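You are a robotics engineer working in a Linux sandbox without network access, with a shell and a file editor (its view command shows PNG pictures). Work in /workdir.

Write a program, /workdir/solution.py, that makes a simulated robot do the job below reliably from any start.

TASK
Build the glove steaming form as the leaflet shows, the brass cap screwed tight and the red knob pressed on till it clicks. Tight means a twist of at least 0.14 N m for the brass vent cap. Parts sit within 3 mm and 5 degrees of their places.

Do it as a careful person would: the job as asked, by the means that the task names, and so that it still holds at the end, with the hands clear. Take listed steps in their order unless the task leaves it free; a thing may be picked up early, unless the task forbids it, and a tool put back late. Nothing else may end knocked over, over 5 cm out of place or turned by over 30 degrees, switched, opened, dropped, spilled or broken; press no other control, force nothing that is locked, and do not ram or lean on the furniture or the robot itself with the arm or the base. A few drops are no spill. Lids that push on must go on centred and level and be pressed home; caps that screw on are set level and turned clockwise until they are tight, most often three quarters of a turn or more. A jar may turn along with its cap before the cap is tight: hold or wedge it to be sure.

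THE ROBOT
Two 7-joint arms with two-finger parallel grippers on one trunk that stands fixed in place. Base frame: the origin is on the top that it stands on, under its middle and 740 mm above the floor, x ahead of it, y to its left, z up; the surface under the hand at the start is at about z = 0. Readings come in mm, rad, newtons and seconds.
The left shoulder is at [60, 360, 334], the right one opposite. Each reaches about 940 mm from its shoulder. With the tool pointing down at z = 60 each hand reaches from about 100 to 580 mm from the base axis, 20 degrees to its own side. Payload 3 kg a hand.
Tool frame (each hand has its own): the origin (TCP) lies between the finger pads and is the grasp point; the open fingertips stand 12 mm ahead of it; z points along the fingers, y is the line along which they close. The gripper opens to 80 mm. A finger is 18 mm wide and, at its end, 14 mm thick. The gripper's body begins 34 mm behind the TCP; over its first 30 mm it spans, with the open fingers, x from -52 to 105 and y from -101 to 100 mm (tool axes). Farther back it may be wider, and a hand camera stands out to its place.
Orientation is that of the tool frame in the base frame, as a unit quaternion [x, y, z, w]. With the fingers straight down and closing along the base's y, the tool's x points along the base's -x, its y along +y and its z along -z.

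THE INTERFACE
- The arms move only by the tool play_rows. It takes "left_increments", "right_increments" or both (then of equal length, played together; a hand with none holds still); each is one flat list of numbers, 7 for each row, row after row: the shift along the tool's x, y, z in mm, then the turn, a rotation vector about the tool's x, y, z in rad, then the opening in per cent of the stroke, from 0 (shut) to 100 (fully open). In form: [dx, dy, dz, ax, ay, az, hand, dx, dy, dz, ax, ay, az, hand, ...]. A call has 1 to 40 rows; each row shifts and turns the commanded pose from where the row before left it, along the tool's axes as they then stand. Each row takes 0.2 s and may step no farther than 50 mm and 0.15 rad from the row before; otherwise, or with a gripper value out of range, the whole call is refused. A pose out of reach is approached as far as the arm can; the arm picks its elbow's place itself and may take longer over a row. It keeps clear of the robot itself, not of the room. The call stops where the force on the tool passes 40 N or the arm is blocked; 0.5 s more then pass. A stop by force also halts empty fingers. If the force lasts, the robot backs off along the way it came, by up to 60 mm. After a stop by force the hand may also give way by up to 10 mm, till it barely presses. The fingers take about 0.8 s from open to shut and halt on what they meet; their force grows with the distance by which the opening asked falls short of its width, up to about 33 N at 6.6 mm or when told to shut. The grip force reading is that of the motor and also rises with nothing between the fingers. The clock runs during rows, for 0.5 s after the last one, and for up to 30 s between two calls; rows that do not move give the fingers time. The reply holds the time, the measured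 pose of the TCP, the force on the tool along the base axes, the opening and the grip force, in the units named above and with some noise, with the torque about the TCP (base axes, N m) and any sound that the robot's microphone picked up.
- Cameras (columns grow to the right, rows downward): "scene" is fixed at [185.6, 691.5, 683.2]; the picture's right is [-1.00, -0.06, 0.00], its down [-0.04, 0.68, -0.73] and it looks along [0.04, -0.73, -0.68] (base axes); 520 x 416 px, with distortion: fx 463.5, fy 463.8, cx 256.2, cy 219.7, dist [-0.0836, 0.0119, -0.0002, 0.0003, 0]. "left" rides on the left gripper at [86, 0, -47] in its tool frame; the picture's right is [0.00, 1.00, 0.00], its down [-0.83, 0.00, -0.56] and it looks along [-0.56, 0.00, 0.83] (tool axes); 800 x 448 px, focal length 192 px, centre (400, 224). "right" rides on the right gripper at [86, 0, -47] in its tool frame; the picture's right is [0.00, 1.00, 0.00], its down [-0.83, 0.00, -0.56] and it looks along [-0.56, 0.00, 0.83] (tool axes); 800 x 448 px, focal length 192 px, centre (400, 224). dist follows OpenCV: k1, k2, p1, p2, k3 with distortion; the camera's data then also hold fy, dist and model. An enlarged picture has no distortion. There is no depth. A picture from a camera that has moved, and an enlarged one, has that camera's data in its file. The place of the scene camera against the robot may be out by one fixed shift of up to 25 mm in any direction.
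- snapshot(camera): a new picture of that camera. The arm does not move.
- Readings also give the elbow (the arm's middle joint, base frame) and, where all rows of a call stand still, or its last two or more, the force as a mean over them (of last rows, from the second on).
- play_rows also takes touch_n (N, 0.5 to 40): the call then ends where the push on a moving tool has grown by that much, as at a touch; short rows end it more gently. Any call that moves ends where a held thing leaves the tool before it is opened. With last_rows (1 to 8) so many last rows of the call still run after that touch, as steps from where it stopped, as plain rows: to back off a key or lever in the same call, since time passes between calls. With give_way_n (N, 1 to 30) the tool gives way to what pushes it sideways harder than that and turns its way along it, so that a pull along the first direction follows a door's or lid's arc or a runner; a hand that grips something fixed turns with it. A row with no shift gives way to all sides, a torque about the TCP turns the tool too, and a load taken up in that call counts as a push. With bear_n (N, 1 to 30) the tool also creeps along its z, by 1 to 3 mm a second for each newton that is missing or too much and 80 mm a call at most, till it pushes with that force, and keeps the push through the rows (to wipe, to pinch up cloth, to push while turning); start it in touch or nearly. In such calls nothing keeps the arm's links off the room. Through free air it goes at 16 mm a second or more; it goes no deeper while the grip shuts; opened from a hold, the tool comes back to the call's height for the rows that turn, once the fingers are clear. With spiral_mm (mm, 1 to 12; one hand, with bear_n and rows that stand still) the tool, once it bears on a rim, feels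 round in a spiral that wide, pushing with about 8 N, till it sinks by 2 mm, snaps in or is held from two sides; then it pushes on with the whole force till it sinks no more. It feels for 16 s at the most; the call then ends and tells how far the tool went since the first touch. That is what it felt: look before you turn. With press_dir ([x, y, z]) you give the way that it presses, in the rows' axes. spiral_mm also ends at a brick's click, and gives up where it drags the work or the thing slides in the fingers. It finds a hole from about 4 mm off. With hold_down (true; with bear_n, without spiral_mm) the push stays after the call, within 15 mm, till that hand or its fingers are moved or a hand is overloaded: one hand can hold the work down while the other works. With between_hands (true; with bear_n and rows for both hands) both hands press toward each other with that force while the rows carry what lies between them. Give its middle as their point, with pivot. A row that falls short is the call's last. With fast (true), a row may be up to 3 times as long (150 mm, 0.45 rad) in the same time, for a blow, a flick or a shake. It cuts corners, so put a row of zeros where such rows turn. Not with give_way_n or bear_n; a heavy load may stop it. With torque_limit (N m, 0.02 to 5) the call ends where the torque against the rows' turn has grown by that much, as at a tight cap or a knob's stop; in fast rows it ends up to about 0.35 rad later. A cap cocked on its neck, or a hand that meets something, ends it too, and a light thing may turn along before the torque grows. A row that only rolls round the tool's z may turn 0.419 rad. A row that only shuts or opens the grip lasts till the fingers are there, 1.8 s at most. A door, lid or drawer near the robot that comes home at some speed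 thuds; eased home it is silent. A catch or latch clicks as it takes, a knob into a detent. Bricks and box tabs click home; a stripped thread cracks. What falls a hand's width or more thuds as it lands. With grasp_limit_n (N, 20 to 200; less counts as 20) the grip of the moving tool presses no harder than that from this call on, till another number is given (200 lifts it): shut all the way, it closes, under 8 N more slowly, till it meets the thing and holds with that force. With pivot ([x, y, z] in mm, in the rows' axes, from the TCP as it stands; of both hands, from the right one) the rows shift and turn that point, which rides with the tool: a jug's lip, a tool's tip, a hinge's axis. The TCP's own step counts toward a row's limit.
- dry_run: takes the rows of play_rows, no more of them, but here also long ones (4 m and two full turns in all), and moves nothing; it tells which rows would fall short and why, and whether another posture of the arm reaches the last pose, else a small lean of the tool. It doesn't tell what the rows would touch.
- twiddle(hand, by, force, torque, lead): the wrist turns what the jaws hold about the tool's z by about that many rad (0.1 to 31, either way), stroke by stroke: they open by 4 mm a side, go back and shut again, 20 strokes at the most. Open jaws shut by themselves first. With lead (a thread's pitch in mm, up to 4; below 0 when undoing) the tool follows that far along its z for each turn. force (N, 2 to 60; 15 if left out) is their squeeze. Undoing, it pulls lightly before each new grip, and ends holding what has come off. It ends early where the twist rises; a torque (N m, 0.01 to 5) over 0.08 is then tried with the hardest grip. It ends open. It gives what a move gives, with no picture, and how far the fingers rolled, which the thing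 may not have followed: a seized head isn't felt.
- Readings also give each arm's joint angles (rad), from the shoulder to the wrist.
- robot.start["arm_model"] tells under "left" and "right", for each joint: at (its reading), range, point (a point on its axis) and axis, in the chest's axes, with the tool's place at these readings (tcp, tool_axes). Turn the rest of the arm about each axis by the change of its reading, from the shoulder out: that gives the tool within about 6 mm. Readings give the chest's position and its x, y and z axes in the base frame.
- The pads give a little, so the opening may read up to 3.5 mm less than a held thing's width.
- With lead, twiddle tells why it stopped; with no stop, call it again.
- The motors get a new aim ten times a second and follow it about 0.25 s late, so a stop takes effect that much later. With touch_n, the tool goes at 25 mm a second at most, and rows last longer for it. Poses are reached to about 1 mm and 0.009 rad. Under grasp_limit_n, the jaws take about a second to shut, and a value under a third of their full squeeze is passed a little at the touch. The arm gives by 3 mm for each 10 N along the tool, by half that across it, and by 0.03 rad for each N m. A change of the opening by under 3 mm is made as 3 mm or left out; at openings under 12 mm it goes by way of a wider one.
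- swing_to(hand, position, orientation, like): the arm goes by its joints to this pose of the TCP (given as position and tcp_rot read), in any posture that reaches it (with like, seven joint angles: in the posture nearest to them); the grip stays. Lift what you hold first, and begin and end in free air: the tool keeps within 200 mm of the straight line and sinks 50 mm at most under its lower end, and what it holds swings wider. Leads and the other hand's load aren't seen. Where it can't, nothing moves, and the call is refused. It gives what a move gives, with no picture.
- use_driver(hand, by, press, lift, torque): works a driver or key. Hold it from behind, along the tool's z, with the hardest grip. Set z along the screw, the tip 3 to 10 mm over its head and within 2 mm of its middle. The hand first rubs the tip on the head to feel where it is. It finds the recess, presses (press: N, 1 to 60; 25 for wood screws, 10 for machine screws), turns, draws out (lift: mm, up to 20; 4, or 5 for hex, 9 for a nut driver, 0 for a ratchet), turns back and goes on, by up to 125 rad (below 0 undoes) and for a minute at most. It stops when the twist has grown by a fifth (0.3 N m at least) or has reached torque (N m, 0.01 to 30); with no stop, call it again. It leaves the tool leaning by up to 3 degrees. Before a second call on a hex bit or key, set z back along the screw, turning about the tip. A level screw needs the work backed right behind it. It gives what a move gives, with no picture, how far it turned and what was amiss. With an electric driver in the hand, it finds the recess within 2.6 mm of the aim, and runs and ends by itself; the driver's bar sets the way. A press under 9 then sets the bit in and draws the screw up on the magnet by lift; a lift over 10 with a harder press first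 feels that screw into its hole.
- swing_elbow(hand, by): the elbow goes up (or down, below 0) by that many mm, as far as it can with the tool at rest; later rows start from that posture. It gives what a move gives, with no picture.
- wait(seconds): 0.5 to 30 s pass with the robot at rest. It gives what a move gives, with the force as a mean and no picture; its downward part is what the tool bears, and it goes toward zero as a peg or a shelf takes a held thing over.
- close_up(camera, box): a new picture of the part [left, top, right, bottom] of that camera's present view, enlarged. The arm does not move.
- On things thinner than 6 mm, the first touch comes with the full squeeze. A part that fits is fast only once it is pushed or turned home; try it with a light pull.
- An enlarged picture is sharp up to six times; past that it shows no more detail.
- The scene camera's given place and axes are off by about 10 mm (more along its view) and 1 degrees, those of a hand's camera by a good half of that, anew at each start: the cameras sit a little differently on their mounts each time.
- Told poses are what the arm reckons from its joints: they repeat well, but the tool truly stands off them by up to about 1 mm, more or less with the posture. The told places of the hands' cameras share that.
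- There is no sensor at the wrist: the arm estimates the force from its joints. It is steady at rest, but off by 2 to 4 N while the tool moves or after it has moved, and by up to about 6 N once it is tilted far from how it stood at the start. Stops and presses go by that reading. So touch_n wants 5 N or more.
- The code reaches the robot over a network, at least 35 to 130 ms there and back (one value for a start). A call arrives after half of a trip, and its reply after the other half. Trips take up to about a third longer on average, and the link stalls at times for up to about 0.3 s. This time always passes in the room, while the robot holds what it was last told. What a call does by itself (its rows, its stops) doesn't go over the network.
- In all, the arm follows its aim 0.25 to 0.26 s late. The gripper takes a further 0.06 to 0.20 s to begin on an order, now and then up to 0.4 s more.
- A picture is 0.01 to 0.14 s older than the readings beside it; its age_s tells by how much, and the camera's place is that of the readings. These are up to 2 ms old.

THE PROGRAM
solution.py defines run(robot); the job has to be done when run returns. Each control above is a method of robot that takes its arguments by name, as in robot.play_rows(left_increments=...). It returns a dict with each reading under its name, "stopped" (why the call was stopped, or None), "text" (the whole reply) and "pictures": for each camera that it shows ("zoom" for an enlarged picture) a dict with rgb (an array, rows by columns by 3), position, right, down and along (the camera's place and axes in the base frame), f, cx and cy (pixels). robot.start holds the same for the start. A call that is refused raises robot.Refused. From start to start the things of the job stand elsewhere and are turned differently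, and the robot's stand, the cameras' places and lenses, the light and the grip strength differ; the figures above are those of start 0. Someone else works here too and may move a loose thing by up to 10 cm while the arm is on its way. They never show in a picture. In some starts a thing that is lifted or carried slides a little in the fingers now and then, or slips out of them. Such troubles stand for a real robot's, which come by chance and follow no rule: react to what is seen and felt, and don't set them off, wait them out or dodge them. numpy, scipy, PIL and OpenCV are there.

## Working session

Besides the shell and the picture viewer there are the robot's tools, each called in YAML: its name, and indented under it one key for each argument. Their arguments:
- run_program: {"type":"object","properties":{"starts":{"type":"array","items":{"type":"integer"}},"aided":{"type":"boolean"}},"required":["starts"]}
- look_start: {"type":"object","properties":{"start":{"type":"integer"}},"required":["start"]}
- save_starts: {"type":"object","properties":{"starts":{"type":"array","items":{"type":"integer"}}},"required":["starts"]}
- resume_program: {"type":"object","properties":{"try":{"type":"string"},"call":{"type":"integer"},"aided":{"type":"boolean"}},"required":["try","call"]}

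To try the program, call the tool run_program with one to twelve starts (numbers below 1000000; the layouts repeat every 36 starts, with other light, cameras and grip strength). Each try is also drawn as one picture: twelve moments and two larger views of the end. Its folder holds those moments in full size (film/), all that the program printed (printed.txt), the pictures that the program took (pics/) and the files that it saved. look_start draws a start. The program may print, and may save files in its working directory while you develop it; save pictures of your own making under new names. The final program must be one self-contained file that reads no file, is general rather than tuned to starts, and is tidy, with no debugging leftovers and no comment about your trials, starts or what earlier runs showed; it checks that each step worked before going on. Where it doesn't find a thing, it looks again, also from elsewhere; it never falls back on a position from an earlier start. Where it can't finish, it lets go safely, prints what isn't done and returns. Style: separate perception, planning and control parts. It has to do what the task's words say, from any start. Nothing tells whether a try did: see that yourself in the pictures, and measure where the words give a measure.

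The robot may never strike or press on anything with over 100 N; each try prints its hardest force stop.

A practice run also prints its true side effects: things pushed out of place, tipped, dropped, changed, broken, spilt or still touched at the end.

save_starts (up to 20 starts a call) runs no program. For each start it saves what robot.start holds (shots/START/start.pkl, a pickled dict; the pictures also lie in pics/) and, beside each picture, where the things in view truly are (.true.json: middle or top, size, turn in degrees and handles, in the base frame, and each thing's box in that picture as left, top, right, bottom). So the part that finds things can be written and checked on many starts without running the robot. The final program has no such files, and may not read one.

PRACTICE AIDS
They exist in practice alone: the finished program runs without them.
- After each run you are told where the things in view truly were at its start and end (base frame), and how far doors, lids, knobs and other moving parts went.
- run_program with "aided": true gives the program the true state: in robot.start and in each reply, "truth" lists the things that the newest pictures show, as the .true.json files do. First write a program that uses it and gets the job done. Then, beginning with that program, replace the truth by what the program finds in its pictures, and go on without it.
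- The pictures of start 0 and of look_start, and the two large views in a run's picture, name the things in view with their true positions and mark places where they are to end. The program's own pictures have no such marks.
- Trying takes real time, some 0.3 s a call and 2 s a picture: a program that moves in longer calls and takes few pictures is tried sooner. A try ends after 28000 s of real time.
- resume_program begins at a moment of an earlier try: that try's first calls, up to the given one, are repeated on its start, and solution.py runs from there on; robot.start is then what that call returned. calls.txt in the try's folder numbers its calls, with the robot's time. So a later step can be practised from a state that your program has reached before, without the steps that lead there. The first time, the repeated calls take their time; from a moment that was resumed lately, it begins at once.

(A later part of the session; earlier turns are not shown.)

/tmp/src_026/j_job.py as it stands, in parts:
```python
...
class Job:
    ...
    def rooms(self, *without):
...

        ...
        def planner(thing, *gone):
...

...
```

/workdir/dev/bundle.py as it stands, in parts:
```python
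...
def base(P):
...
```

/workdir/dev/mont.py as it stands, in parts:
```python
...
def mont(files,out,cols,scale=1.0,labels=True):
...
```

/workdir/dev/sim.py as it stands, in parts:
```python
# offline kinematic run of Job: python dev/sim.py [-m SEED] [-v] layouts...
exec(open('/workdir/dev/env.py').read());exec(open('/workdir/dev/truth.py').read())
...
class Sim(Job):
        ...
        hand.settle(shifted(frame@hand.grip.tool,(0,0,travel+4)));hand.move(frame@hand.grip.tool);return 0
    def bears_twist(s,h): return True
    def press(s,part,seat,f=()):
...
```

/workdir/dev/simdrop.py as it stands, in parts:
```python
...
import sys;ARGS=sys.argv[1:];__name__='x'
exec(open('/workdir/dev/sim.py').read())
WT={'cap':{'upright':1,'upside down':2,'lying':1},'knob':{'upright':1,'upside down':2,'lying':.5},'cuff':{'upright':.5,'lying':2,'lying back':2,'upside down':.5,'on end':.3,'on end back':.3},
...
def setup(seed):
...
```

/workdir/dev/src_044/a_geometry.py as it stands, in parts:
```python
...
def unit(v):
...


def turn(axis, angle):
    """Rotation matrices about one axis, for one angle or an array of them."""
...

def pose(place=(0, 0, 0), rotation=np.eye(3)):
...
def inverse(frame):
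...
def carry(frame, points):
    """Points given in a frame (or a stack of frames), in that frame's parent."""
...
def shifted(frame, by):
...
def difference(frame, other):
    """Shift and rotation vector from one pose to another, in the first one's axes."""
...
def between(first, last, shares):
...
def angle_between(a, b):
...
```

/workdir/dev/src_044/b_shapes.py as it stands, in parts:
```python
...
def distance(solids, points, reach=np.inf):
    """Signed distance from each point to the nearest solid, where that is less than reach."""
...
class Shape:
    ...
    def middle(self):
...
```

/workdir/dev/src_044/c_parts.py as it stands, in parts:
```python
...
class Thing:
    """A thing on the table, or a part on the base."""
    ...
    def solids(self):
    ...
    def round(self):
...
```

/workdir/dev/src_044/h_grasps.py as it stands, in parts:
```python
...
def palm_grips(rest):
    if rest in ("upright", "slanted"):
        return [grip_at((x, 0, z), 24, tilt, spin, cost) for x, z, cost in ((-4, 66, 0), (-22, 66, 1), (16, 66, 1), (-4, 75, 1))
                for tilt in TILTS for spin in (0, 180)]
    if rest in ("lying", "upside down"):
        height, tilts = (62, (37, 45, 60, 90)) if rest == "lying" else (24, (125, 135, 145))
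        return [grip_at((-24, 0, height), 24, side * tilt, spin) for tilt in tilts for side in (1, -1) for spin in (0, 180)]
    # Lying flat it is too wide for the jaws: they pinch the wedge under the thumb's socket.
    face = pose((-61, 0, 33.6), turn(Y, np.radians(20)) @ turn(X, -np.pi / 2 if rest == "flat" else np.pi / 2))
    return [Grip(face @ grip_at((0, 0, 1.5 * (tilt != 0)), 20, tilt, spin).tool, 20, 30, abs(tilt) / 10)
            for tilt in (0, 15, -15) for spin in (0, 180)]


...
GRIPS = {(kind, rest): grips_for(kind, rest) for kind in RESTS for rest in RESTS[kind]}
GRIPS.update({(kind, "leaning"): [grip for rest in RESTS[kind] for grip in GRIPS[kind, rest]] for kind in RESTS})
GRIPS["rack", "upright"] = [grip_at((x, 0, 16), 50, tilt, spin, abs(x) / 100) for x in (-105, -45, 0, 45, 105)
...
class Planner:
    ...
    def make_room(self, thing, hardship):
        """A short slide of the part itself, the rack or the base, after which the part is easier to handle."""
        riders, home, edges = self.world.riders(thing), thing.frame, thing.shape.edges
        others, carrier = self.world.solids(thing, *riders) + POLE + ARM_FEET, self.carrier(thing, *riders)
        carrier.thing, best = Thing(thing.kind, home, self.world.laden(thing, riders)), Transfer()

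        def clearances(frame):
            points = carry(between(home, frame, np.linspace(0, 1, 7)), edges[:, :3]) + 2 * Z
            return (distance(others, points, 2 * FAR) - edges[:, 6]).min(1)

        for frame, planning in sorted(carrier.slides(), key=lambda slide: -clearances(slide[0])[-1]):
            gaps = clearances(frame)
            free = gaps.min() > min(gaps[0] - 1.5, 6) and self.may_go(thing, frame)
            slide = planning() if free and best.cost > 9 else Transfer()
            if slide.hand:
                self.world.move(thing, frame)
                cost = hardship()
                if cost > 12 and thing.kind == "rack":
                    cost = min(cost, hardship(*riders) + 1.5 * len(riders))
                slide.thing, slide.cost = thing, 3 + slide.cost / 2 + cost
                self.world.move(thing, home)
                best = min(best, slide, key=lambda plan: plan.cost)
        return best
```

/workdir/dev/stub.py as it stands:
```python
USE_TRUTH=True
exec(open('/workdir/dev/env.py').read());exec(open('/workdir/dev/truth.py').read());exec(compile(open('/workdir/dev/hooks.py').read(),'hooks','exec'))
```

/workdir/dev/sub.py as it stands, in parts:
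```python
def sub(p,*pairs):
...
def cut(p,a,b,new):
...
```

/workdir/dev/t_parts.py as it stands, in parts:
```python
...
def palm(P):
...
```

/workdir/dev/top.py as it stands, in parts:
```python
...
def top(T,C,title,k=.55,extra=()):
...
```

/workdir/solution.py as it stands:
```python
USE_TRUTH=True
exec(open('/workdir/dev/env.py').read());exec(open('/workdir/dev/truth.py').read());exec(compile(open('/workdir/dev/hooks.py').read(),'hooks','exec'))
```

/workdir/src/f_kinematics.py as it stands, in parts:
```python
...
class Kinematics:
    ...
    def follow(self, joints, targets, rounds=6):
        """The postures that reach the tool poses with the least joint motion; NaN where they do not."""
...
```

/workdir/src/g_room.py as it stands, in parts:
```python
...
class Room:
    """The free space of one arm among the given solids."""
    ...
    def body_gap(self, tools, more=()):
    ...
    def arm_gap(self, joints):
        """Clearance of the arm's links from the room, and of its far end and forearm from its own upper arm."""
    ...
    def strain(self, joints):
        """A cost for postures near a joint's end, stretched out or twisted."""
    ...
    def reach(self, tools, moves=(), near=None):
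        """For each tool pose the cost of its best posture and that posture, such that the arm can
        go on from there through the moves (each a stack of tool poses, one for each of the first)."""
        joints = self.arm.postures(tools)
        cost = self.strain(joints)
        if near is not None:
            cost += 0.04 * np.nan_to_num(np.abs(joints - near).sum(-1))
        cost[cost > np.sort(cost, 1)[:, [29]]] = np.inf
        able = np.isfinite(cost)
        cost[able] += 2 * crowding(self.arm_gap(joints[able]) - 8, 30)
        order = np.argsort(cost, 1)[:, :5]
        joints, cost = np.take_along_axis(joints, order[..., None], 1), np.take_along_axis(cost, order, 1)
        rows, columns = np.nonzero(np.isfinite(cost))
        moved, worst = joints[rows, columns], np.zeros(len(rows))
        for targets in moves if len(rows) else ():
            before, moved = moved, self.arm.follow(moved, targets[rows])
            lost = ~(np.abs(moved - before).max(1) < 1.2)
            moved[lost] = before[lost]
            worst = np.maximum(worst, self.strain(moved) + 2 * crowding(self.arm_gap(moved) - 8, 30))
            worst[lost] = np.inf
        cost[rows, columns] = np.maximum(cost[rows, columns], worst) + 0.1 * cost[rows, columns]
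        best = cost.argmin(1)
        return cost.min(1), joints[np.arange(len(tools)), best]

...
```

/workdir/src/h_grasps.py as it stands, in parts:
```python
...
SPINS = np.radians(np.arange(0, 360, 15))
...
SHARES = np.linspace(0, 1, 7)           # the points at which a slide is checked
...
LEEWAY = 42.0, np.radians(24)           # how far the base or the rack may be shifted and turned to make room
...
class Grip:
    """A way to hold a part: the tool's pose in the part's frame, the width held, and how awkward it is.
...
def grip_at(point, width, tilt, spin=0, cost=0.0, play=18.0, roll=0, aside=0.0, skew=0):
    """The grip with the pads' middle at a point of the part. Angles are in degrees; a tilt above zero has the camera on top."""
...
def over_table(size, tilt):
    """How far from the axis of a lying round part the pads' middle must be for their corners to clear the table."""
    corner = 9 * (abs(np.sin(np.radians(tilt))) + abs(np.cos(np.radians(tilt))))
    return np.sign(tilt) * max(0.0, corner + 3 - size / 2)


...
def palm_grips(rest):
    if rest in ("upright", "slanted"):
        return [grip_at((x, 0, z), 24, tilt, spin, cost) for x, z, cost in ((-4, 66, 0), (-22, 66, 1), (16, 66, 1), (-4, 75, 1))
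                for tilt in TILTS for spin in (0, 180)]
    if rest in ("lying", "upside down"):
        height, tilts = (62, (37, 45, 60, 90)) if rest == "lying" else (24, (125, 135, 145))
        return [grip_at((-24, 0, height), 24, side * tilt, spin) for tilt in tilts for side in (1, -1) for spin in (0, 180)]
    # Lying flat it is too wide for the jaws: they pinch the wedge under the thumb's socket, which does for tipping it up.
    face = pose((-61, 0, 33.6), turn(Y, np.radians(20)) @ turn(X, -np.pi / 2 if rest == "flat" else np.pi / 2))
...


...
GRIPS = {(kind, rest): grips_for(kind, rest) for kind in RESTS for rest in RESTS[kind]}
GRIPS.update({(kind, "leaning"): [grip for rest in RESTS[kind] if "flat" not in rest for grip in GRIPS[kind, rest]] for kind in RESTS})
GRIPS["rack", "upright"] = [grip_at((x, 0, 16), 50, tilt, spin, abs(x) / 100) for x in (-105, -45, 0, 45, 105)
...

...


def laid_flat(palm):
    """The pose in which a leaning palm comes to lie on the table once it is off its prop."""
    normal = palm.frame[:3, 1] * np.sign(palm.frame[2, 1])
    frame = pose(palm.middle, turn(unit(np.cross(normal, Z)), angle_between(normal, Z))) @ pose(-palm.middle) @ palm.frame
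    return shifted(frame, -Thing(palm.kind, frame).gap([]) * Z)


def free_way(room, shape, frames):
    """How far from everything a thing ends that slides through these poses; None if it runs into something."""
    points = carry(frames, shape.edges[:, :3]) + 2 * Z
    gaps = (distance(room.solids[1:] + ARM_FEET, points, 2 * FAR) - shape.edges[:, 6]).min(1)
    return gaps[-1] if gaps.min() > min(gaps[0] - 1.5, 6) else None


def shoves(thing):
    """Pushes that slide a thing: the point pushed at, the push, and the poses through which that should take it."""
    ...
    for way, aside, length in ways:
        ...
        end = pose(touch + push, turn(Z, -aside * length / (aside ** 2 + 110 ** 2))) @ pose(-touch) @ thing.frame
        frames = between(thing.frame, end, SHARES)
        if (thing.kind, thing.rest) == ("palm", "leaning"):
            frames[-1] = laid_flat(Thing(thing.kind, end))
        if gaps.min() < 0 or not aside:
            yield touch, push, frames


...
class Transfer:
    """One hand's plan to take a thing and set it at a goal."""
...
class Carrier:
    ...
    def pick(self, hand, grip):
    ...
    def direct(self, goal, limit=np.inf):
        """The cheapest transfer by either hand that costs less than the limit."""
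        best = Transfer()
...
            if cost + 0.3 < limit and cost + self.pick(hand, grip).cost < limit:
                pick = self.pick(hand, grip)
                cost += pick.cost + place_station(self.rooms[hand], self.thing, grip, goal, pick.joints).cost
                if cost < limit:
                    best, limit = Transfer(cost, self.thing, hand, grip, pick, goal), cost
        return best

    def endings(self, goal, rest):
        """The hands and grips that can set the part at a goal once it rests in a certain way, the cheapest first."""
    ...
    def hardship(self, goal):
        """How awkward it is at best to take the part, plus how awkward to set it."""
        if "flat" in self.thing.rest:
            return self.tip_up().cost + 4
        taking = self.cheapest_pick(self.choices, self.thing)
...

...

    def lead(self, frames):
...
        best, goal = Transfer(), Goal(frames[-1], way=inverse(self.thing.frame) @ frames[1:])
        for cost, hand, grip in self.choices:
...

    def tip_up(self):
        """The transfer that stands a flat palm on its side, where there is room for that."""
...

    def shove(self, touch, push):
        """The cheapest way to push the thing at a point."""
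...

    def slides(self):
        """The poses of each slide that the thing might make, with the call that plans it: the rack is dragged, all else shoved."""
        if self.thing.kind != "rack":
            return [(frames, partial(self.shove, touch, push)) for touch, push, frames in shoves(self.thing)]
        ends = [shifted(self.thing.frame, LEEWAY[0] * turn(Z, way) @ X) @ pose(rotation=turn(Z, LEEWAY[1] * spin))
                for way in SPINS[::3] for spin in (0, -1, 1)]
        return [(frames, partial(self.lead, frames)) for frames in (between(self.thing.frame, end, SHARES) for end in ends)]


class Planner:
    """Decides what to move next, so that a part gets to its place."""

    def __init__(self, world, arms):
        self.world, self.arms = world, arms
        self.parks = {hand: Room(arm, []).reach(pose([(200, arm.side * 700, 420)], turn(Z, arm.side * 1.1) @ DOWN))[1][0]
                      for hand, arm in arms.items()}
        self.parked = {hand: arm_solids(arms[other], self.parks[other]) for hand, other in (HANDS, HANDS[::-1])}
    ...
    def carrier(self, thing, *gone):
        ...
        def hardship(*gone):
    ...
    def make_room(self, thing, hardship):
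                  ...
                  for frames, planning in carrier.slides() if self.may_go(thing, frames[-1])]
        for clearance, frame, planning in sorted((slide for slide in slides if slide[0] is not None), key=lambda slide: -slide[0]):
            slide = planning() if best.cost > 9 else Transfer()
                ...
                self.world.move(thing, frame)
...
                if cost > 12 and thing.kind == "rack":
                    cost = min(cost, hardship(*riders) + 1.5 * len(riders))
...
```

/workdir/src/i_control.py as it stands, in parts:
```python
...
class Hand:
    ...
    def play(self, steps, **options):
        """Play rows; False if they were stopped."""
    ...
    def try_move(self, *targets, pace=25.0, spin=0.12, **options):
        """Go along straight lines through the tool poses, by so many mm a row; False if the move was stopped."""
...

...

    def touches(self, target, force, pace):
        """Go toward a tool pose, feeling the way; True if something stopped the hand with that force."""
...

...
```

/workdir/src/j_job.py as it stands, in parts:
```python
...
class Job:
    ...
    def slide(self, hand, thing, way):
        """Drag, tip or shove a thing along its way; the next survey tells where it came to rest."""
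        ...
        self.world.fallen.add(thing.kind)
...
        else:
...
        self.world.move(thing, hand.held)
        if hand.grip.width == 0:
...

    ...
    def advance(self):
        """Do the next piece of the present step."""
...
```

```bash
cd /workdir; export OMP_NUM_THREADS=1 OPENBLAS_NUM_THREADS=1; cp dev/stub.py solution.py; cat > /tmp/e.py <<'E'
import sys;sys.path.insert(0,'/workdir/dev')
from sub import *
H='src/h_grasps.py'
sub(H,'''WEAK = 14.0                 # the cost of lifting a part by a grip that hardly holds it
''','','''def pad_reach(tilt):
    """How far the corners of a tilted pad stand out from its middle, downward and sideways."""
    return 9 * (abs(np.sin(np.radians(tilt))) + abs(np.cos(np.radians(tilt))))


''','','''    return np.sign(tilt) * max(0.0, pad_reach(tilt) + 3 - size / 2)
''','''    corner = 9 * (abs(np.sin(np.radians(tilt))) + abs(np.cos(np.radians(tilt))))
    return np.sign(tilt) * max(0.0, corner + 3 - size / 2)
''','''    return [Grip(face @ grip_at((9 - pad_reach(tilt), 0, pad_reach(tilt) - 9), 20, tilt, spin).tool, 20, 29, WEAK + abs(tilt) / 20)
            for tilt, spin in ((0, 0), (-18, 0), (0, 180), (20, 180), (40, 180))]
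''','''    return [Grip(face @ grip_at((0, 0, 0), 20, 0, spin).tool, 20, 28) for spin in (0, 180)]
''','''they pinch the wedge under the thumb's socket.
''','''they pinch the wedge under the thumb's socket, which does for tipping it up.
''','''[grip for rest in RESTS[kind] for grip in GRIPS[kind, rest]] for kind in RESTS})''','''[grip for rest in RESTS[kind] if "flat" not in rest for grip in GRIPS[kind, rest]] for kind in RESTS})''',
'''        best = Transfer()
        for cost, hand, grip in self.choices:
            if cost + 0.3 < limit''','''        best = Transfer()
        for cost, hand, grip in () if "flat" in self.thing.rest else self.choices:
            if cost + 0.3 < limit''','''    def lead(self, frames):
        """The cheapest way to grip the thing and lead it through these poses without lifting it."""
''','''    def lead(self, frames):
        """The cheapest way to grip the thing and take it through these poses without lifting it."""
''','''                cost = hardship()
''','''                cost = min(hardship(), np.inf if thing.upright else 50 - clearance / 4)       # in the open, a way may turn up
''','for _, frame, planning in sorted','for clearance, frame, planning in sorted')
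cut(H,'def tipping(palm):','def laid_flat','''def tipping(palm, swivel):
    """The poses through which a flat palm rolls over its far edge till it stands on that side, swivelling by an angle."""
    down, shares = -np.sign(palm.frame[2, 1]), np.linspace(0, 1, 10)
    edge = palm.frame @ pose((39, 10.8 * down, 58))
    rolled = pose(edge[:3, 3], turn(Z, swivel * shares) @ edge[:3, :3] @ turn(Z, down * shares * np.pi / 2))
    return rolled @ inverse(edge) @ palm.frame


''')
cut(H,'        frames = tipping(self.thing)','    def shove(self','''        best = Transfer()
        for swivel in (0, 0.5, -0.5, 1, -1):
            frames = tipping(self.thing, swivel)
            if best.cost > 3 + 2 * abs(swivel) and free_way(self.rooms[HANDS[0]], self.thing.shape, frames) is not None:
                plan = self.lead(frames)
                plan.cost += 2 * abs(swivel)
                best = min(best, plan, key=lambda each: each.cost)
        return best

''')
sub('src/i_control.py','''    def touches(self''','''    def sweep(self, *targets):
        """Pass briskly through the tool poses, one in each row; False if the move was stopped."""
        return self.play([difference(here, there) for here, there in zip((self.tool, *targets), targets)], fast=True)

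    def touches(self''')
sub('src/j_job.py','''        free = hand.try_move(*thing.frame @ way @ hand.grip.tool, pace=2.0, spin=0.03, touch_n=38 if thing is self.world.base else 18)
''','''        tools = thing.frame @ way @ hand.grip.tool
        if thing.kind == "palm" and hand.grip.width:        # its wedge does not stay in the jaws for long
            free = hand.sweep(*tools)
        else:
            free = hand.try_move(*tools, pace=2.0, spin=0.03, touch_n=38 if thing is self.world.base else 15)
''')
E
python /tmp/e.py
(timeout 570 python dev/simdrop.py -v 69 16 26 33 38 39 45 67 6 > /tmp/a.txt 2>&1 &  timeout 570 python dev/simdrop.py -v 73 81 99 130 135 139 151 > /tmp/b.txt 2>&1; wait); cat /tmp/a.txt /tmp/b.txt
```

```text
69 L1 palm flat back plate [217. 159.] LOOP 552s pal>r98:48 pal>r76:39 pal>r76:40 pal>r54:39 pal>l-101:41 pal>r54:39 pal>l-101:41 pal>r54:39 pal>l-101:41 pal>r54:39 pal>l-101:41 pal>r54:39 
73 L29 palm flat  [374. 131.] ok 17s pal>l90:4 pal>r90:8 pall37:3 
81 L2 palm flat plate [296. 333.] LOOP 418s pal>l-119:48 pal>r-83:42 pal>l123:46 pal>r-83:42 pal>l123:46 pal>r-83:42 pal>l123:46 pal>r-83:42 pal>l123:46 pal>r-83:42 pal>l123:46 pal>r-83:42 
```

```bash
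cd /workdir; export OMP_NUM_THREADS=1 OPENBLAS_NUM_THREADS=1; cat dev/topdrop.py | head -20; timeout 200 python dev/topdrop.py 69 81 16 6
```

```text
import sys;SEEDS=sys.argv[1:];sys.argv=['x','lib']
exec(open('/workdir/dev/simdrop.py').read());sys.argv=['x']
exec(open('/workdir/dev/top.py').read().split('\n',1)[1])
ims=[]
for seed in SEEDS:
    if seed[0]=='L': T,C=layout(int(seed[1:]));ims.append(top(T,C,seed,.45));continue
    job,n,k,part,tag=setup(int(seed));w=job.world
    ims.append(top(w.loose+[w.base]+w.mounted,w.clutter,seed+' '+tag,.45,[part.middle]))
mont(ims,'dev/m.png',3)
```

View /workdir/dev/m.png

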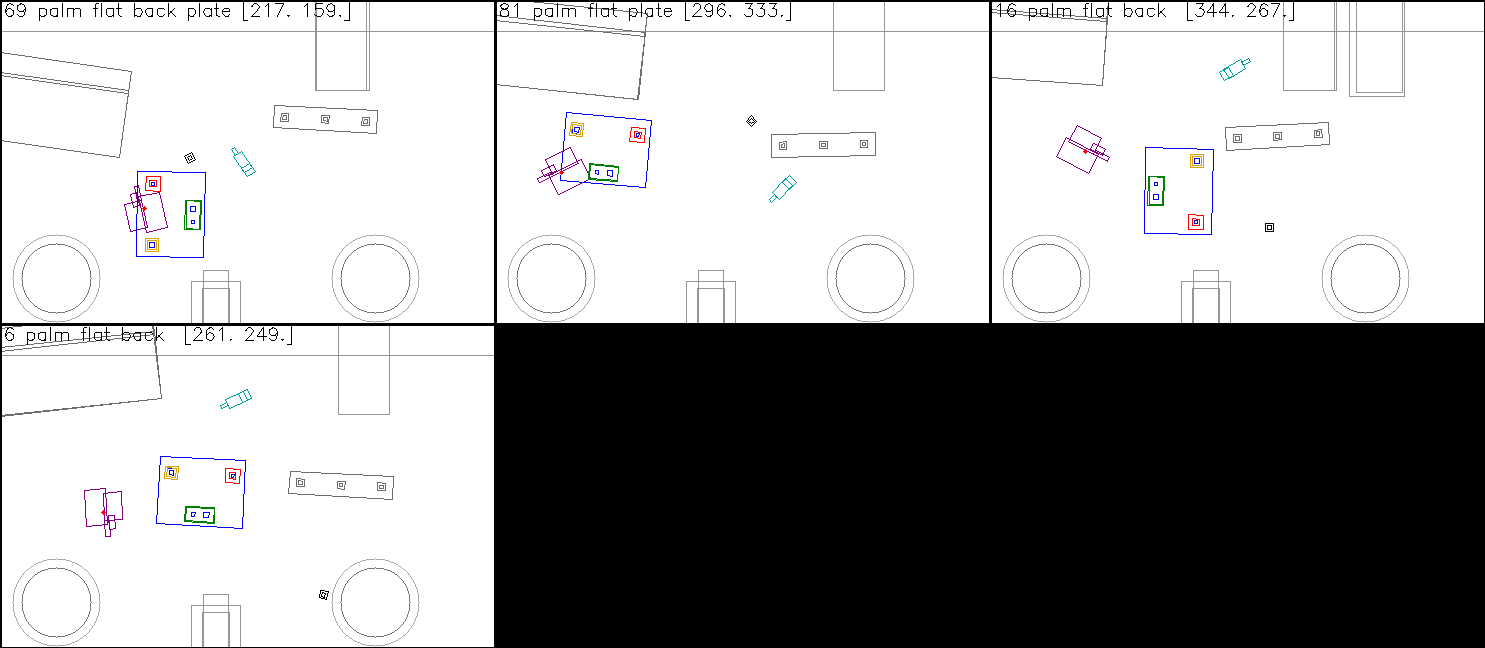

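```bash
cd /workdir; export OMP_NUM_THREADS=1 OPENBLAS_NUM_THREADS=1; cat > /tmp/e.py <<'E'
import sys;sys.path.insert(0,'/workdir/dev')
from sub import *
H='src/h_grasps.py'
cut(H,'def laid_flat','def free_way','''def come_down(thing):
    """The pose in which a part comes to rest on the table, once it is off whatever held it up."""
    frame = thing.frame
    if (thing.kind, thing.rest) == ("palm", "leaning"):
        normal = frame[:3, 1] * np.sign(frame[2, 1])
        frame = turned(thing, unit(np.cross(normal, Z)), angle_between(normal, Z))
    return shifted(frame, -Thing(thing.kind, frame).gap([]) * Z)


''')
sub(H,'''def tipping(palm''','''def turned(thing, axis, angle):
    """A thing's pose after a turn about its middle."""
    return pose(thing.middle, turn(axis, angle)) @ pose(-thing.middle) @ thing.frame


def tipping(palm''','''        frames = between(thing.frame, end, SHARES)
        if (thing.kind, thing.rest) == ("palm", "leaning"):
            frames[-1] = laid_flat(Thing(thing.kind, end))
        if gaps.min() < 0 or not aside:
            yield touch, push, frames
''','''        for last in [come_down(Thing(thing.kind, end))] + [end] * int(middle[2] > 12) if gaps.min() < 0 or not aside else ():
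            yield touch, push, np.vstack([between(thing.frame, end, SHARES[:-1]), last[None]])
''','self.tip_up().cost + 4','self.tip_up().cost')
cut(H,'    def slides(self):','class Planner','''    def slides(self):
        """The poses of each slide that the thing might make, with the call that plans it.

        The rack is dragged and all else is shoved; a flat palm may also be turned where it lies."""
        thing, ends, pushes = self.thing, [], []
        if thing.kind == "rack":
            ends = [shifted(thing.frame, LEEWAY[0] * turn(Z, way) @ X) @ pose(rotation=turn(Z, LEEWAY[1] * spin))
                    for way in SPINS[::3] for spin in (0, -1, 1)]
        else:
            pushes = [(frames, partial(self.shove, touch, push)) for touch, push, frames in shoves(thing)]
        if "flat" in thing.rest:
            ends = [turned(thing, Z, angle) for angle in (1, -1, 2, -2)]
        return [(frames, partial(self.lead, frames)) for frames in (between(thing.frame, end, SHARES) for end in ends)] + pushes


''')
sub('dev/sim.py','''    def bears_twist''','''    def slide(s,h,t,way):
        a=t.middle;super().slide(h,t,way);B=s.world.base
        if t.kind in RESTS and t.gap([])>3 and distance(B.solids[:1],t.middle[None]*(1,1,0)+12*Z)[0]>0:
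            t.frame=come_down(t);d=unit(t.middle*(1,1,0)-a*(1,1,0))
            while distance(B.solids[:1],carry(t.frame,t.shape.edges[:,:3])).min()<1.5: t.frame=shifted(t.frame,2*d)
    def bears_twist''')
E
python /tmp/e.py
(timeout 570 python dev/simdrop.py -v 16 26 33 69 38 39 45 67 > /tmp/a.txt 2>&1 &  timeout 570 python dev/simdrop.py -v 6 81 99 130 135 139 151 > /tmp/b.txt 2>&1; wait); cat /tmp/a.txt /tmp/b.txt
```

```text
16 L19 palm flat back  [344. 267.] ok 26s pal>r-90:8 pal>r90:5 pal>l45:3 palr0:1 
26 L31 palm flat  [289. 230.] ok 35s pal>r90:3 pal>r-90:11 palr37:2 
33 L31 palm flat back plate [423.  32.] STUCK 6s 
69 L1 palm flat back plate [217. 159.] LOOP 482s pal>r98:48 pal>r-90:41 pal>r77:40 pal>r77:39 pal>l-90:38 pal>l-90:39 pal>l-90:38 pal>l-90:39 pal>l-90:38 pal>l-90:39 pal>l-90:38 pal>l-90:39 
6 L16 palm flat back  [261. 249.] ok 7s pal>r-98:8 pal>r90:5 pall-60:3 
```

```bash
cd /workdir; export OMP_NUM_THREADS=1 OPENBLAS_NUM_THREADS=1; cat > dev/whytip.py <<'E'
import sys;SEEDS=sys.argv[1:];sys.argv=['x','lib']
exec(open('/workdir/dev/simdrop.py').read());sys.argv=['x']
exec(open('/workdir/dev/top.py').read().split('\n',1)[1])
ims=[]
for seed in SEEDS:
    seed,n=map(int,seed.split(':'));job,_,k,part,tag=setup(seed);w=job.world
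    for it in range(n+1):
        c=job.planner.carrier(part);print(seed,part.middle.round(),part.rest,'free',[free_way(c.rooms['left'],part.shape,tipping(part,s)) is not None for s in(0,.5,-.5,1,-1)],'picks',[round(float(c.pick(h,g).cost),1) for _,h,g in c.choices],'lead',[round(float(c.lead(tipping(part,s)).cost),1) for s in(0,.5,-.5,1,-1)],flush=True)
        if it==n: break
        job.lost=False
        try: job.advance()
        except Stuck: break
    ims.append(top(w.loose+[w.base]+w.mounted,w.clutter,str(seed)+' '+tag,.45,[part.middle]))
mont(ims,'dev/m.png',3)
E
timeout 500 python dev/whytip.py 33:0 69:4 81:3
```

```text
33 [423.  32.  36.] flat back free [False, False, False, False, False] picks [inf, 0.5, inf, 0.4] lead [inf, inf, inf, inf, inf]
69 [217. 159.  36.] flat back free [False, False, False, False, False] picks [inf, inf, inf, inf] lead [inf, inf, inf, inf, inf]
pal>r98:48
69 [217. 253.  12.] flat back free [True, True, True, True, True] picks [2.7, 2.0, 4.2, 3.6] lead [inf, inf, inf, inf, inf]
pal>r-90:41
69 [242. 296.  12.] flat back free [True, True, True, True, True] picks [inf, 3.0, inf, 3.4] lead [inf, inf, inf, inf, inf]
pal>r77:40
69 [242. 390.  12.] flat back free [True, True, True, False, True] picks [inf, inf, 6.0, 3.4] lead [inf, inf, inf, inf, inf]
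pal>r77:39
69 [242. 439.  12.] flat back free [True, True, True, True, True] picks [inf, inf, 3.6, 3.2] lead [inf, inf, inf, inf, inf]
81 [296. 333.  36.] flat free [False, False, False, False, False] picks [4.2, 4.3, inf, inf] lead [inf, inf, inf, inf, inf]
pal>l-119:48
81 [249. 414.  12.] flat free [True, True, False, False, False] picks [6.0, 6.0, inf, inf] lead [inf, inf, inf, inf, inf]
pal>r-83:41
81 [207. 439.  12.] flat free [True, True, True, True, True] picks [inf, inf, inf, inf] lead [inf, inf, inf, inf, inf]
pal>l-138:44
81 [256. 439.  12.] flat free [True, True, True, True, False] picks [3.6, 3.5, inf, inf] lead [inf, inf, inf, inf, inf]
```

View /workdir/dev/m.png

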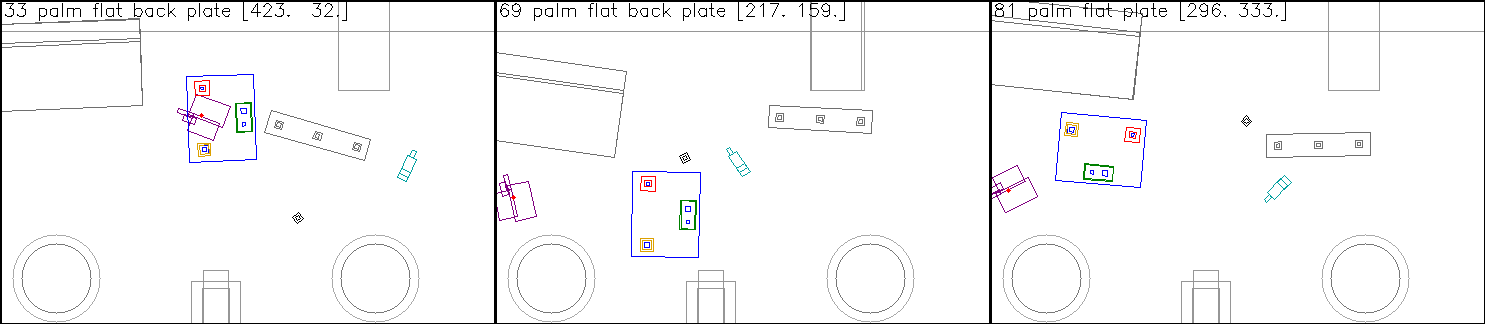

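```bash
cd /workdir; export OMP_NUM_THREADS=1 OPENBLAS_NUM_THREADS=1; cat > /tmp/t.py <<'E'
import sys;SEEDS=sys.argv[1:];sys.argv=['x','lib']
exec(open('/workdir/dev/simdrop.py').read())
for seed in SEEDS:
    job,_,k,part,tag=setup(int(seed));print(seed,tag,'base',job.world.base.frame[:2,3].round())
    for x in range(520,60,-60):
        row=''
        for y in range(480,-500,-60):
            n=0;room=None
            for a in np.arange(12)*np.pi/6:
                part.frame=pose((x,y,0),turn(Z,a))@RESTS['palm']['flat'];c=job.planner.carrier(part);F=tipping(part,0)
                if distance(c.rooms['left'].solids[1:]+ARM_FEET,carry(part.frame,part.shape.edges[:,:3]),20).min()<3: continue
                room=1
                if free_way(c.rooms['left'],part.shape,F) is not None and c.lead(F).cost<9: n+=1
            row+=' #' if not room else f'{n:2d}'
        print(x,row,flush=True)
E
(timeout 500 python /tmp/t.py 69 > /tmp/a.txt & timeout 500 python /tmp/t.py 81 > /tmp/b.txt; wait); paste /tmp/a.txt /tmp/b.txt
```

```text
69 palm flat back plate [217. 159.] base [203. 101.]	81 palm flat plate [296. 333.] base [346. 234.]
520  # # # # # # 0 0 0 0 1 # # # # 1 2	520  # # # # # # # 0 1 2 0 1 # # # # 2
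460  # # # # # # 0 0 0 1 # # # # # 1 2	460  # # # # # # # 1 2 0 0 1 0 # # 0 3
400  # # # # # # 0 0 0 0 # # # # # 0 4	400  2 1 # # # # # 0 2 0 # # # # # 0 3
340  # # # # # # # 0 # 0 0 0 0 0 0 0 1	340  0 0 # # # # # 4 3 1 # # # # # 0 2
280  0 0 0 0 0 # # # # # 0 0 0 0 0 0 0	280  0 0 # # # # # 4 0 0 # # 0 0 0 0 0
220  0 0 0 0 0 # # # # 1 0 0 0 0 0 0 0	220  0 0 0 0 0 0 1 1 2 1 # # 0 0 0 0 0
160  0 # # # 0 # # # # 0 0 0 0 # # # 0	160  0 # # # 0 0 1 0 0 0 0 0 0 # # # 0
100  # # # # # # # # # 0 0 0 # # # # #	100  # # # # # 0 0 0 0 0 0 0 # # # # #
```

```bash
cd /workdir; export OMP_NUM_THREADS=1 OPENBLAS_NUM_THREADS=1; sed -n '/def follow/,$p' src/f_kinematics.py; cat > /tmp/t.py <<'E'
import sys;sys.argv=['x','lib']
exec(open('/workdir/dev/simdrop.py').read())
job,_,k,part,tag=setup(69)
for a in np.arange(8)*np.pi/4:
    part.frame=pose((290,-220,0),turn(Z,a))@RESTS['palm']['flat'];c=job.planner.carrier(part);F=tipping(part,0);s=f'{np.degrees(a):4.0f} '
    for g in GRIPS['palm','flat']:
        T=F@g.tool;R=c.rooms['left'];s+=f" | body {R.body_gap(T).min():4.0f} z{T[-1,2,3]:.0f}"
        for h in HANDS:
            R=c.rooms[h];s+=f" {h[0]} end {R.reach(T[-1:])[0][0]:4.1f} all {R.reach(shifted(T[:1],60*Z),[T[i:i+1] for i in(0,3,6,9)])[0][0]:4.1f}"
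    print(s)
E
python /tmp/t.py
```

```text
    def follow(self, joints, targets, rounds=6):
        """The postures that reach the tool poses with the least joint motion; NaN where they do not."""
        joints = np.array(joints, float)
        for _ in range(rounds):
            links = self.links(joints)
            tool = links[:, 6] @ self.tool
            error = np.c_[(targets[:, :3, 3] - tool[:, :3, 3]) / 300,
                          0.5 * np.cross(tool[:, :3, :3], targets[:, :3, :3], axis=1).sum(2)]
            axes = np.einsum("njab,jb->nja", links[..., :3, :3], self.axes)
            points = np.einsum("njab,jb->nja", links[..., :3, :3], self.points) + links[..., :3, 3]
            jacobian = np.concatenate([np.cross(axes, tool[:, None, :3, 3] - points) / 300, axes], 2)
            square = np.swapaxes(jacobian, 1, 2) @ jacobian + 2e-4 * np.eye(6)
            joints += np.clip(jacobian @ np.linalg.solve(square, error[..., None]), -0.4, 0.4)[..., 0]
        joints[~(np.linalg.norm(error, axis=1) < 3e-3)] = np.nan
        return joints

   0  | body  -22 z101 l end  inf all  inf r end  2.1 all  inf | body  -25 z101 l end  inf all  inf r end  2.1 all  inf
  45  | body  -30 z101 l end  1.8 all  inf r end  1.5 all  inf | body  -30 z101 l end  1.8 all  inf r end  1.7 all  inf
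  90  | body   -3 z101 l end  2.2 all  inf r end  1.9 all  inf | body   -3 z101 l end  2.2 all  inf r end  2.0 all  inf
 135  | body   -3 z101 l end  inf all  inf r end  inf all  inf | body   -3 z101 l end  inf all  inf r end  inf all  inf
 180  | body  -46 z101 l end  inf all  inf r end  inf all  inf | body  -19 z101 l end  inf all  inf r end  inf all  inf
 225  | body  -38 z101 l end  inf all  inf r end  inf all  inf | body  -50 z101 l end  inf all  inf r end  inf all  inf
 270  | body   11 z101 l end  inf all  inf r end  1.0 all  inf | body   -3 z101 l end  inf all  inf r end  1.9 all  inf
 315  | body  -25 z101 l end  inf all  inf r end  inf all  inf | body  -25 z101 l end  inf all  inf r end  inf all  inf
```

```bash
cd /workdir; export OMP_NUM_THREADS=1 OPENBLAS_NUM_THREADS=1; cat > /tmp/t.py <<'E'
import sys;sys.argv=['x','lib']
exec(open('/workdir/dev/simdrop.py').read())
job,_,k,part,tag=setup(69)
for a in (90,270):
    part.frame=pose((290,-220,0),turn(Z,np.radians(a)))@RESTS['palm']['flat'];c=job.planner.carrier(part);F=tipping(part,0)
    for g in GRIPS['palm','flat']:
        T=F@g.tool;R=c.rooms['right'];print(a,T[[0,-1],:3,3].round().tolist(),R.body_gap(T).round(),Room(R.arm,[]).body_gap(T).round())
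        cost,q=R.reach(shifted(T[:1],60*Z));print('  start',cost,q[0])
        for i in(0,3,6,9):
            q=R.arm.follow(q,T[i:i+1]);print('  ',i,q[0],R.strain(q),R.arm_gap(q).round())
        print('   best end',R.reach(T[-1:]))
print(R.arm.limits.T)
E
python /tmp/t.py
```

```text
90 [[283.0, -281.0, 15.0], [283.0, -167.0, 101.0]] [28. 25. 25. 30. 40. 35. 31. 28. 16. -3.] [33. 38. 40. 40. 40. 40. 40. 40. 36. 11.]
  start [3.06] [-2.06 -0.25  2.19  2.75 -2.43 -0.31  0.68]
   0 [-3.   -0.34  3.04  2.77 -2.17 -0.04  0.3 ] [inf] [40.]
   3 [nan nan nan nan nan nan nan] [inf] [nan]
   6 [nan nan nan nan nan nan nan] [inf] [nan]
   9 [nan nan nan nan nan nan nan] [inf] [nan]
   best end (array([1.86]), array([[ 0.73,  0.71,  0.34,  2.16, -0.61,  1.94, -0.34]]))
90 [[283.0, -281.0, 15.0], [283.0, -167.0, 101.0]] [28. 25. 25. 30. 40. 35. 31. 23. 10. -3.] [33. 38. 40. 40. 40. 40. 35. 23. 10. -3.]
  start [2.87] [-0.38  0.25  0.92  2.75  2.45 -0.31 -0.72]
   0 [ 0.54  0.35  0.11  2.77  2.17 -0.04 -0.32] [1.4] [40.]
   3 [ 0.34  0.58  0.55  2.54  2.2  -0.8  -0.13] [inf] [40.]
   6 [ 0.56  0.9   0.47  2.21  2.34 -1.36 -0.14] [inf] [9.]
   9 [ 0.73  1.21  0.34  1.87  2.44 -1.84 -0.15] [inf] [-67.]
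   best end (array([1.98]), array([[ 0.16,  1.05,  0.89,  2.09, -0.81,  2.27, -3.14]]))
270 [[297.0, -159.0, 15.0], [297.0, -273.0, 101.0]] [17. 13. 16. 29. 40. 40. 40. 38. 36. 11.] [40. 40. 40. 40. 40. 40. 40. 39. 36. 11.]
  start [3.32] [ 0.1   0.4   0.76  2.5   2.46 -0.44 -0.47]
   0 [ 0.41  0.51  0.49  2.5   2.24 -0.29 -0.2 ] [1.3] [40.]
   3 [-0.38  0.11  0.98  2.89  1.87  0.36 -0.03] [2.55] [-8.]
   6 [-0.79  0.07  0.79  2.97  1.5   1.   -0.21] [inf] [-13.]
   9 [-1.03  0.53  0.48  2.77  0.97  1.31 -0.3 ] [1.23] [40.]
   best end (array([0.99]), array([[ 0.63,  0.84, -0.89,  2.7 ,  1.38,  2.16, -0.59]]))
270 [[297.0, -159.0, 15.0], [297.0, -273.0, 101.0]] [17. 13. 16. 29. 40. 40. 35. 23. 10. -3.] [40. 40. 40. 40. 40. 40. 35. 23. 10. -3.]
  start [3.61] [-1.75 -0.43  2.27  2.52 -2.35 -0.46  1.06]
   0 [-2.08 -0.51  2.58  2.53 -2.11 -0.31  0.77] [2.64] [40.]
   3 [nan nan nan nan nan nan nan] [inf] [nan]
   6 [nan nan nan nan nan nan nan] [inf] [nan]
   9 [nan nan nan nan nan nan nan] [inf] [nan]
   best end (array([1.87]), array([[-1.65,  0.85,  0.87,  2.82,  0.58,  0.98, -3.14]]))
[[-2.86 -1.73 -2.86  0.1  -2.86 -0.58 -3.65]
 [ 2.86  1.73  2.86  3.04  2.86  3.12  2.08]]
```

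```bash
cd /workdir; export OMP_NUM_THREADS=1 OPENBLAS_NUM_THREADS=1; cat > /tmp/e.py <<'E'
import sys;sys.path.insert(0,'/workdir/dev')
from sub import *
sub('src/g_room.py','''        cost[cost > np.sort(cost, 1)[:, [29]]] = np.inf
''','''        count = max(5, 60 // len(tools)) if len(moves) > 2 else 5       # few postures lead through a long way
        cost[cost > np.sort(cost, 1)[:, [count + 24]]] = np.inf
''','np.argsort(cost, 1)[:, :5]','np.argsort(cost, 1)[:, :count]')
sub('src/h_grasps.py','down * shares * np.pi / 2','down * shares * np.radians(84)','till it stands on that side, swivelling','till it settles on that side, swivelling')
E
python /tmp/e.py; cat > /tmp/t.py <<'E'
import sys;SEEDS=sys.argv[1:];sys.argv=['x','lib']
exec(open('/workdir/dev/simdrop.py').read())
for seed in SEEDS:
    job,_,k,part,tag=setup(int(seed));print(seed,tag,'base',job.world.base.frame[:2,3].round())
    for x in range(460,100,-60):
        row=''
        for y in range(480,-320,-60):
            n=0;room=None
            for a in np.arange(9)*np.pi/4.5:
                part.frame=pose((x,y,0),turn(Z,a))@RESTS['palm']['flat'];c=job.planner.carrier(part);F=tipping(part,0)
                if distance(c.rooms['left'].solids[1:]+ARM_FEET,carry(part.frame,part.shape.edges[:,:3]),20).min()<3: continue
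                room=1
                if free_way(c.rooms['left'],part.shape,F) is not None and c.lead(F).cost<9: n+=1
            row+=' #' if not room else f'{n:2d}'
        print(x,row,flush=True)
E
time (timeout 500 python /tmp/t.py 69 > /tmp/a.txt & timeout 500 python /tmp/t.py 81 > /tmp/b.txt; wait); paste /tmp/a.txt /tmp/b.txt
```

```text
69 palm flat back plate [217. 159.] base [203. 101.]	81 palm flat plate [296. 333.] base [346. 234.]
460  # # # # # # 0 0 1 1 # # # #	460  # # # # # # 0 2 2 1 0 1 0 #
400  # # # # # # 0 0 2 0 # # # #	400  3 2 # # # # # 3 4 0 # # # #
340  # # # # # # # # # 1 0 0 0 0	340  2 1 # # # # # 3 6 0 # # # #
280  0 0 0 0 0 # # # # # 0 2 1 0	280  0 0 # # # # # 4 3 0 # # 0 0
220  0 0 0 0 0 # # # # 1 1 0 0 0	220  0 0 0 0 0 0 1 3 2 2 # # 0 0
160  0 # # # 0 # # # # 0 1 0 0 #	160  0 # # # 0 0 2 1 0 0 1 0 0 #
real	0m55.065s
user	1m28.214s
sys	0m0.122s
```

```bash
cd /workdir; export OMP_NUM_THREADS=1 OPENBLAS_NUM_THREADS=1; cat dev/simall.sh; timeout 575 dev/simall.sh > /dev/null 2>&1; sort -n /tmp/sim.txt | cut -c1-150 | grep -v "^[0-9]* ok [0-9]*s *$"; wc -l /tmp/sim.txt
```

```text
#!/bin/bash
cd /workdir; export OMP_NUM_THREADS=1 OPENBLAS_NUM_THREADS=1
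seq 0 35 | xargs -P2 -n1 python dev/sim.py "$@" > /tmp/sim.txt 2>&1; sort -n /tmp/sim.txt -o /tmp/sim.txt
0 ok 57s cap>r55*:11 knor15:8 
1 ok 26s cuf>l60:6 
3 ok 25s thur-90:9 
5 ok 28s thu>l60*:9 
7 ok 30s thu>l-110:7 
8 ok 26s cufr0:6 thul-60*:7 
9 ok 40s cuf>l15:5 thu>l125*:9 
10 ok 22s thu>l125:7 
11 ok 19s thu>l60*:8 
13 ok 47s thu>l-110:6 capl53:7 
14 ok 175s thu>r-110*:17 
15 ok 324s lon>r75:5 rac>r45:13 capl50*:9 knor53:7 thu>l75:4 
16 ok 18s kno>r-15:9 cufr-30:6 thul-60*:6 
17 ok 74s cuf>l45:3 bas>l-52:10 
18 ok 26s thu>l-60:7 
19 ok 27s thu>r60:3 
20 ok 15s cufr-45:8 thur75:6 
21 ok 61s pal>r0:1 cufr-45:8 
22 ok 26s cuf>l60:9 
23 /tmp/sim.txt
```

```bash
cd /workdir; pkill -f dev/sim.py; pkill xargs; export OMP_NUM_THREADS=1 OPENBLAS_NUM_THREADS=1; rm -rf dev/src_047; cp -r src dev/src_047; cp dev/stub.py solution.py; (nohup python dev/sim.py 23 24 25 26 27 28 29 30 31 32 33 34 35 > /tmp/sim2.txt 2>&1 &)
```

```text
(no output)
```

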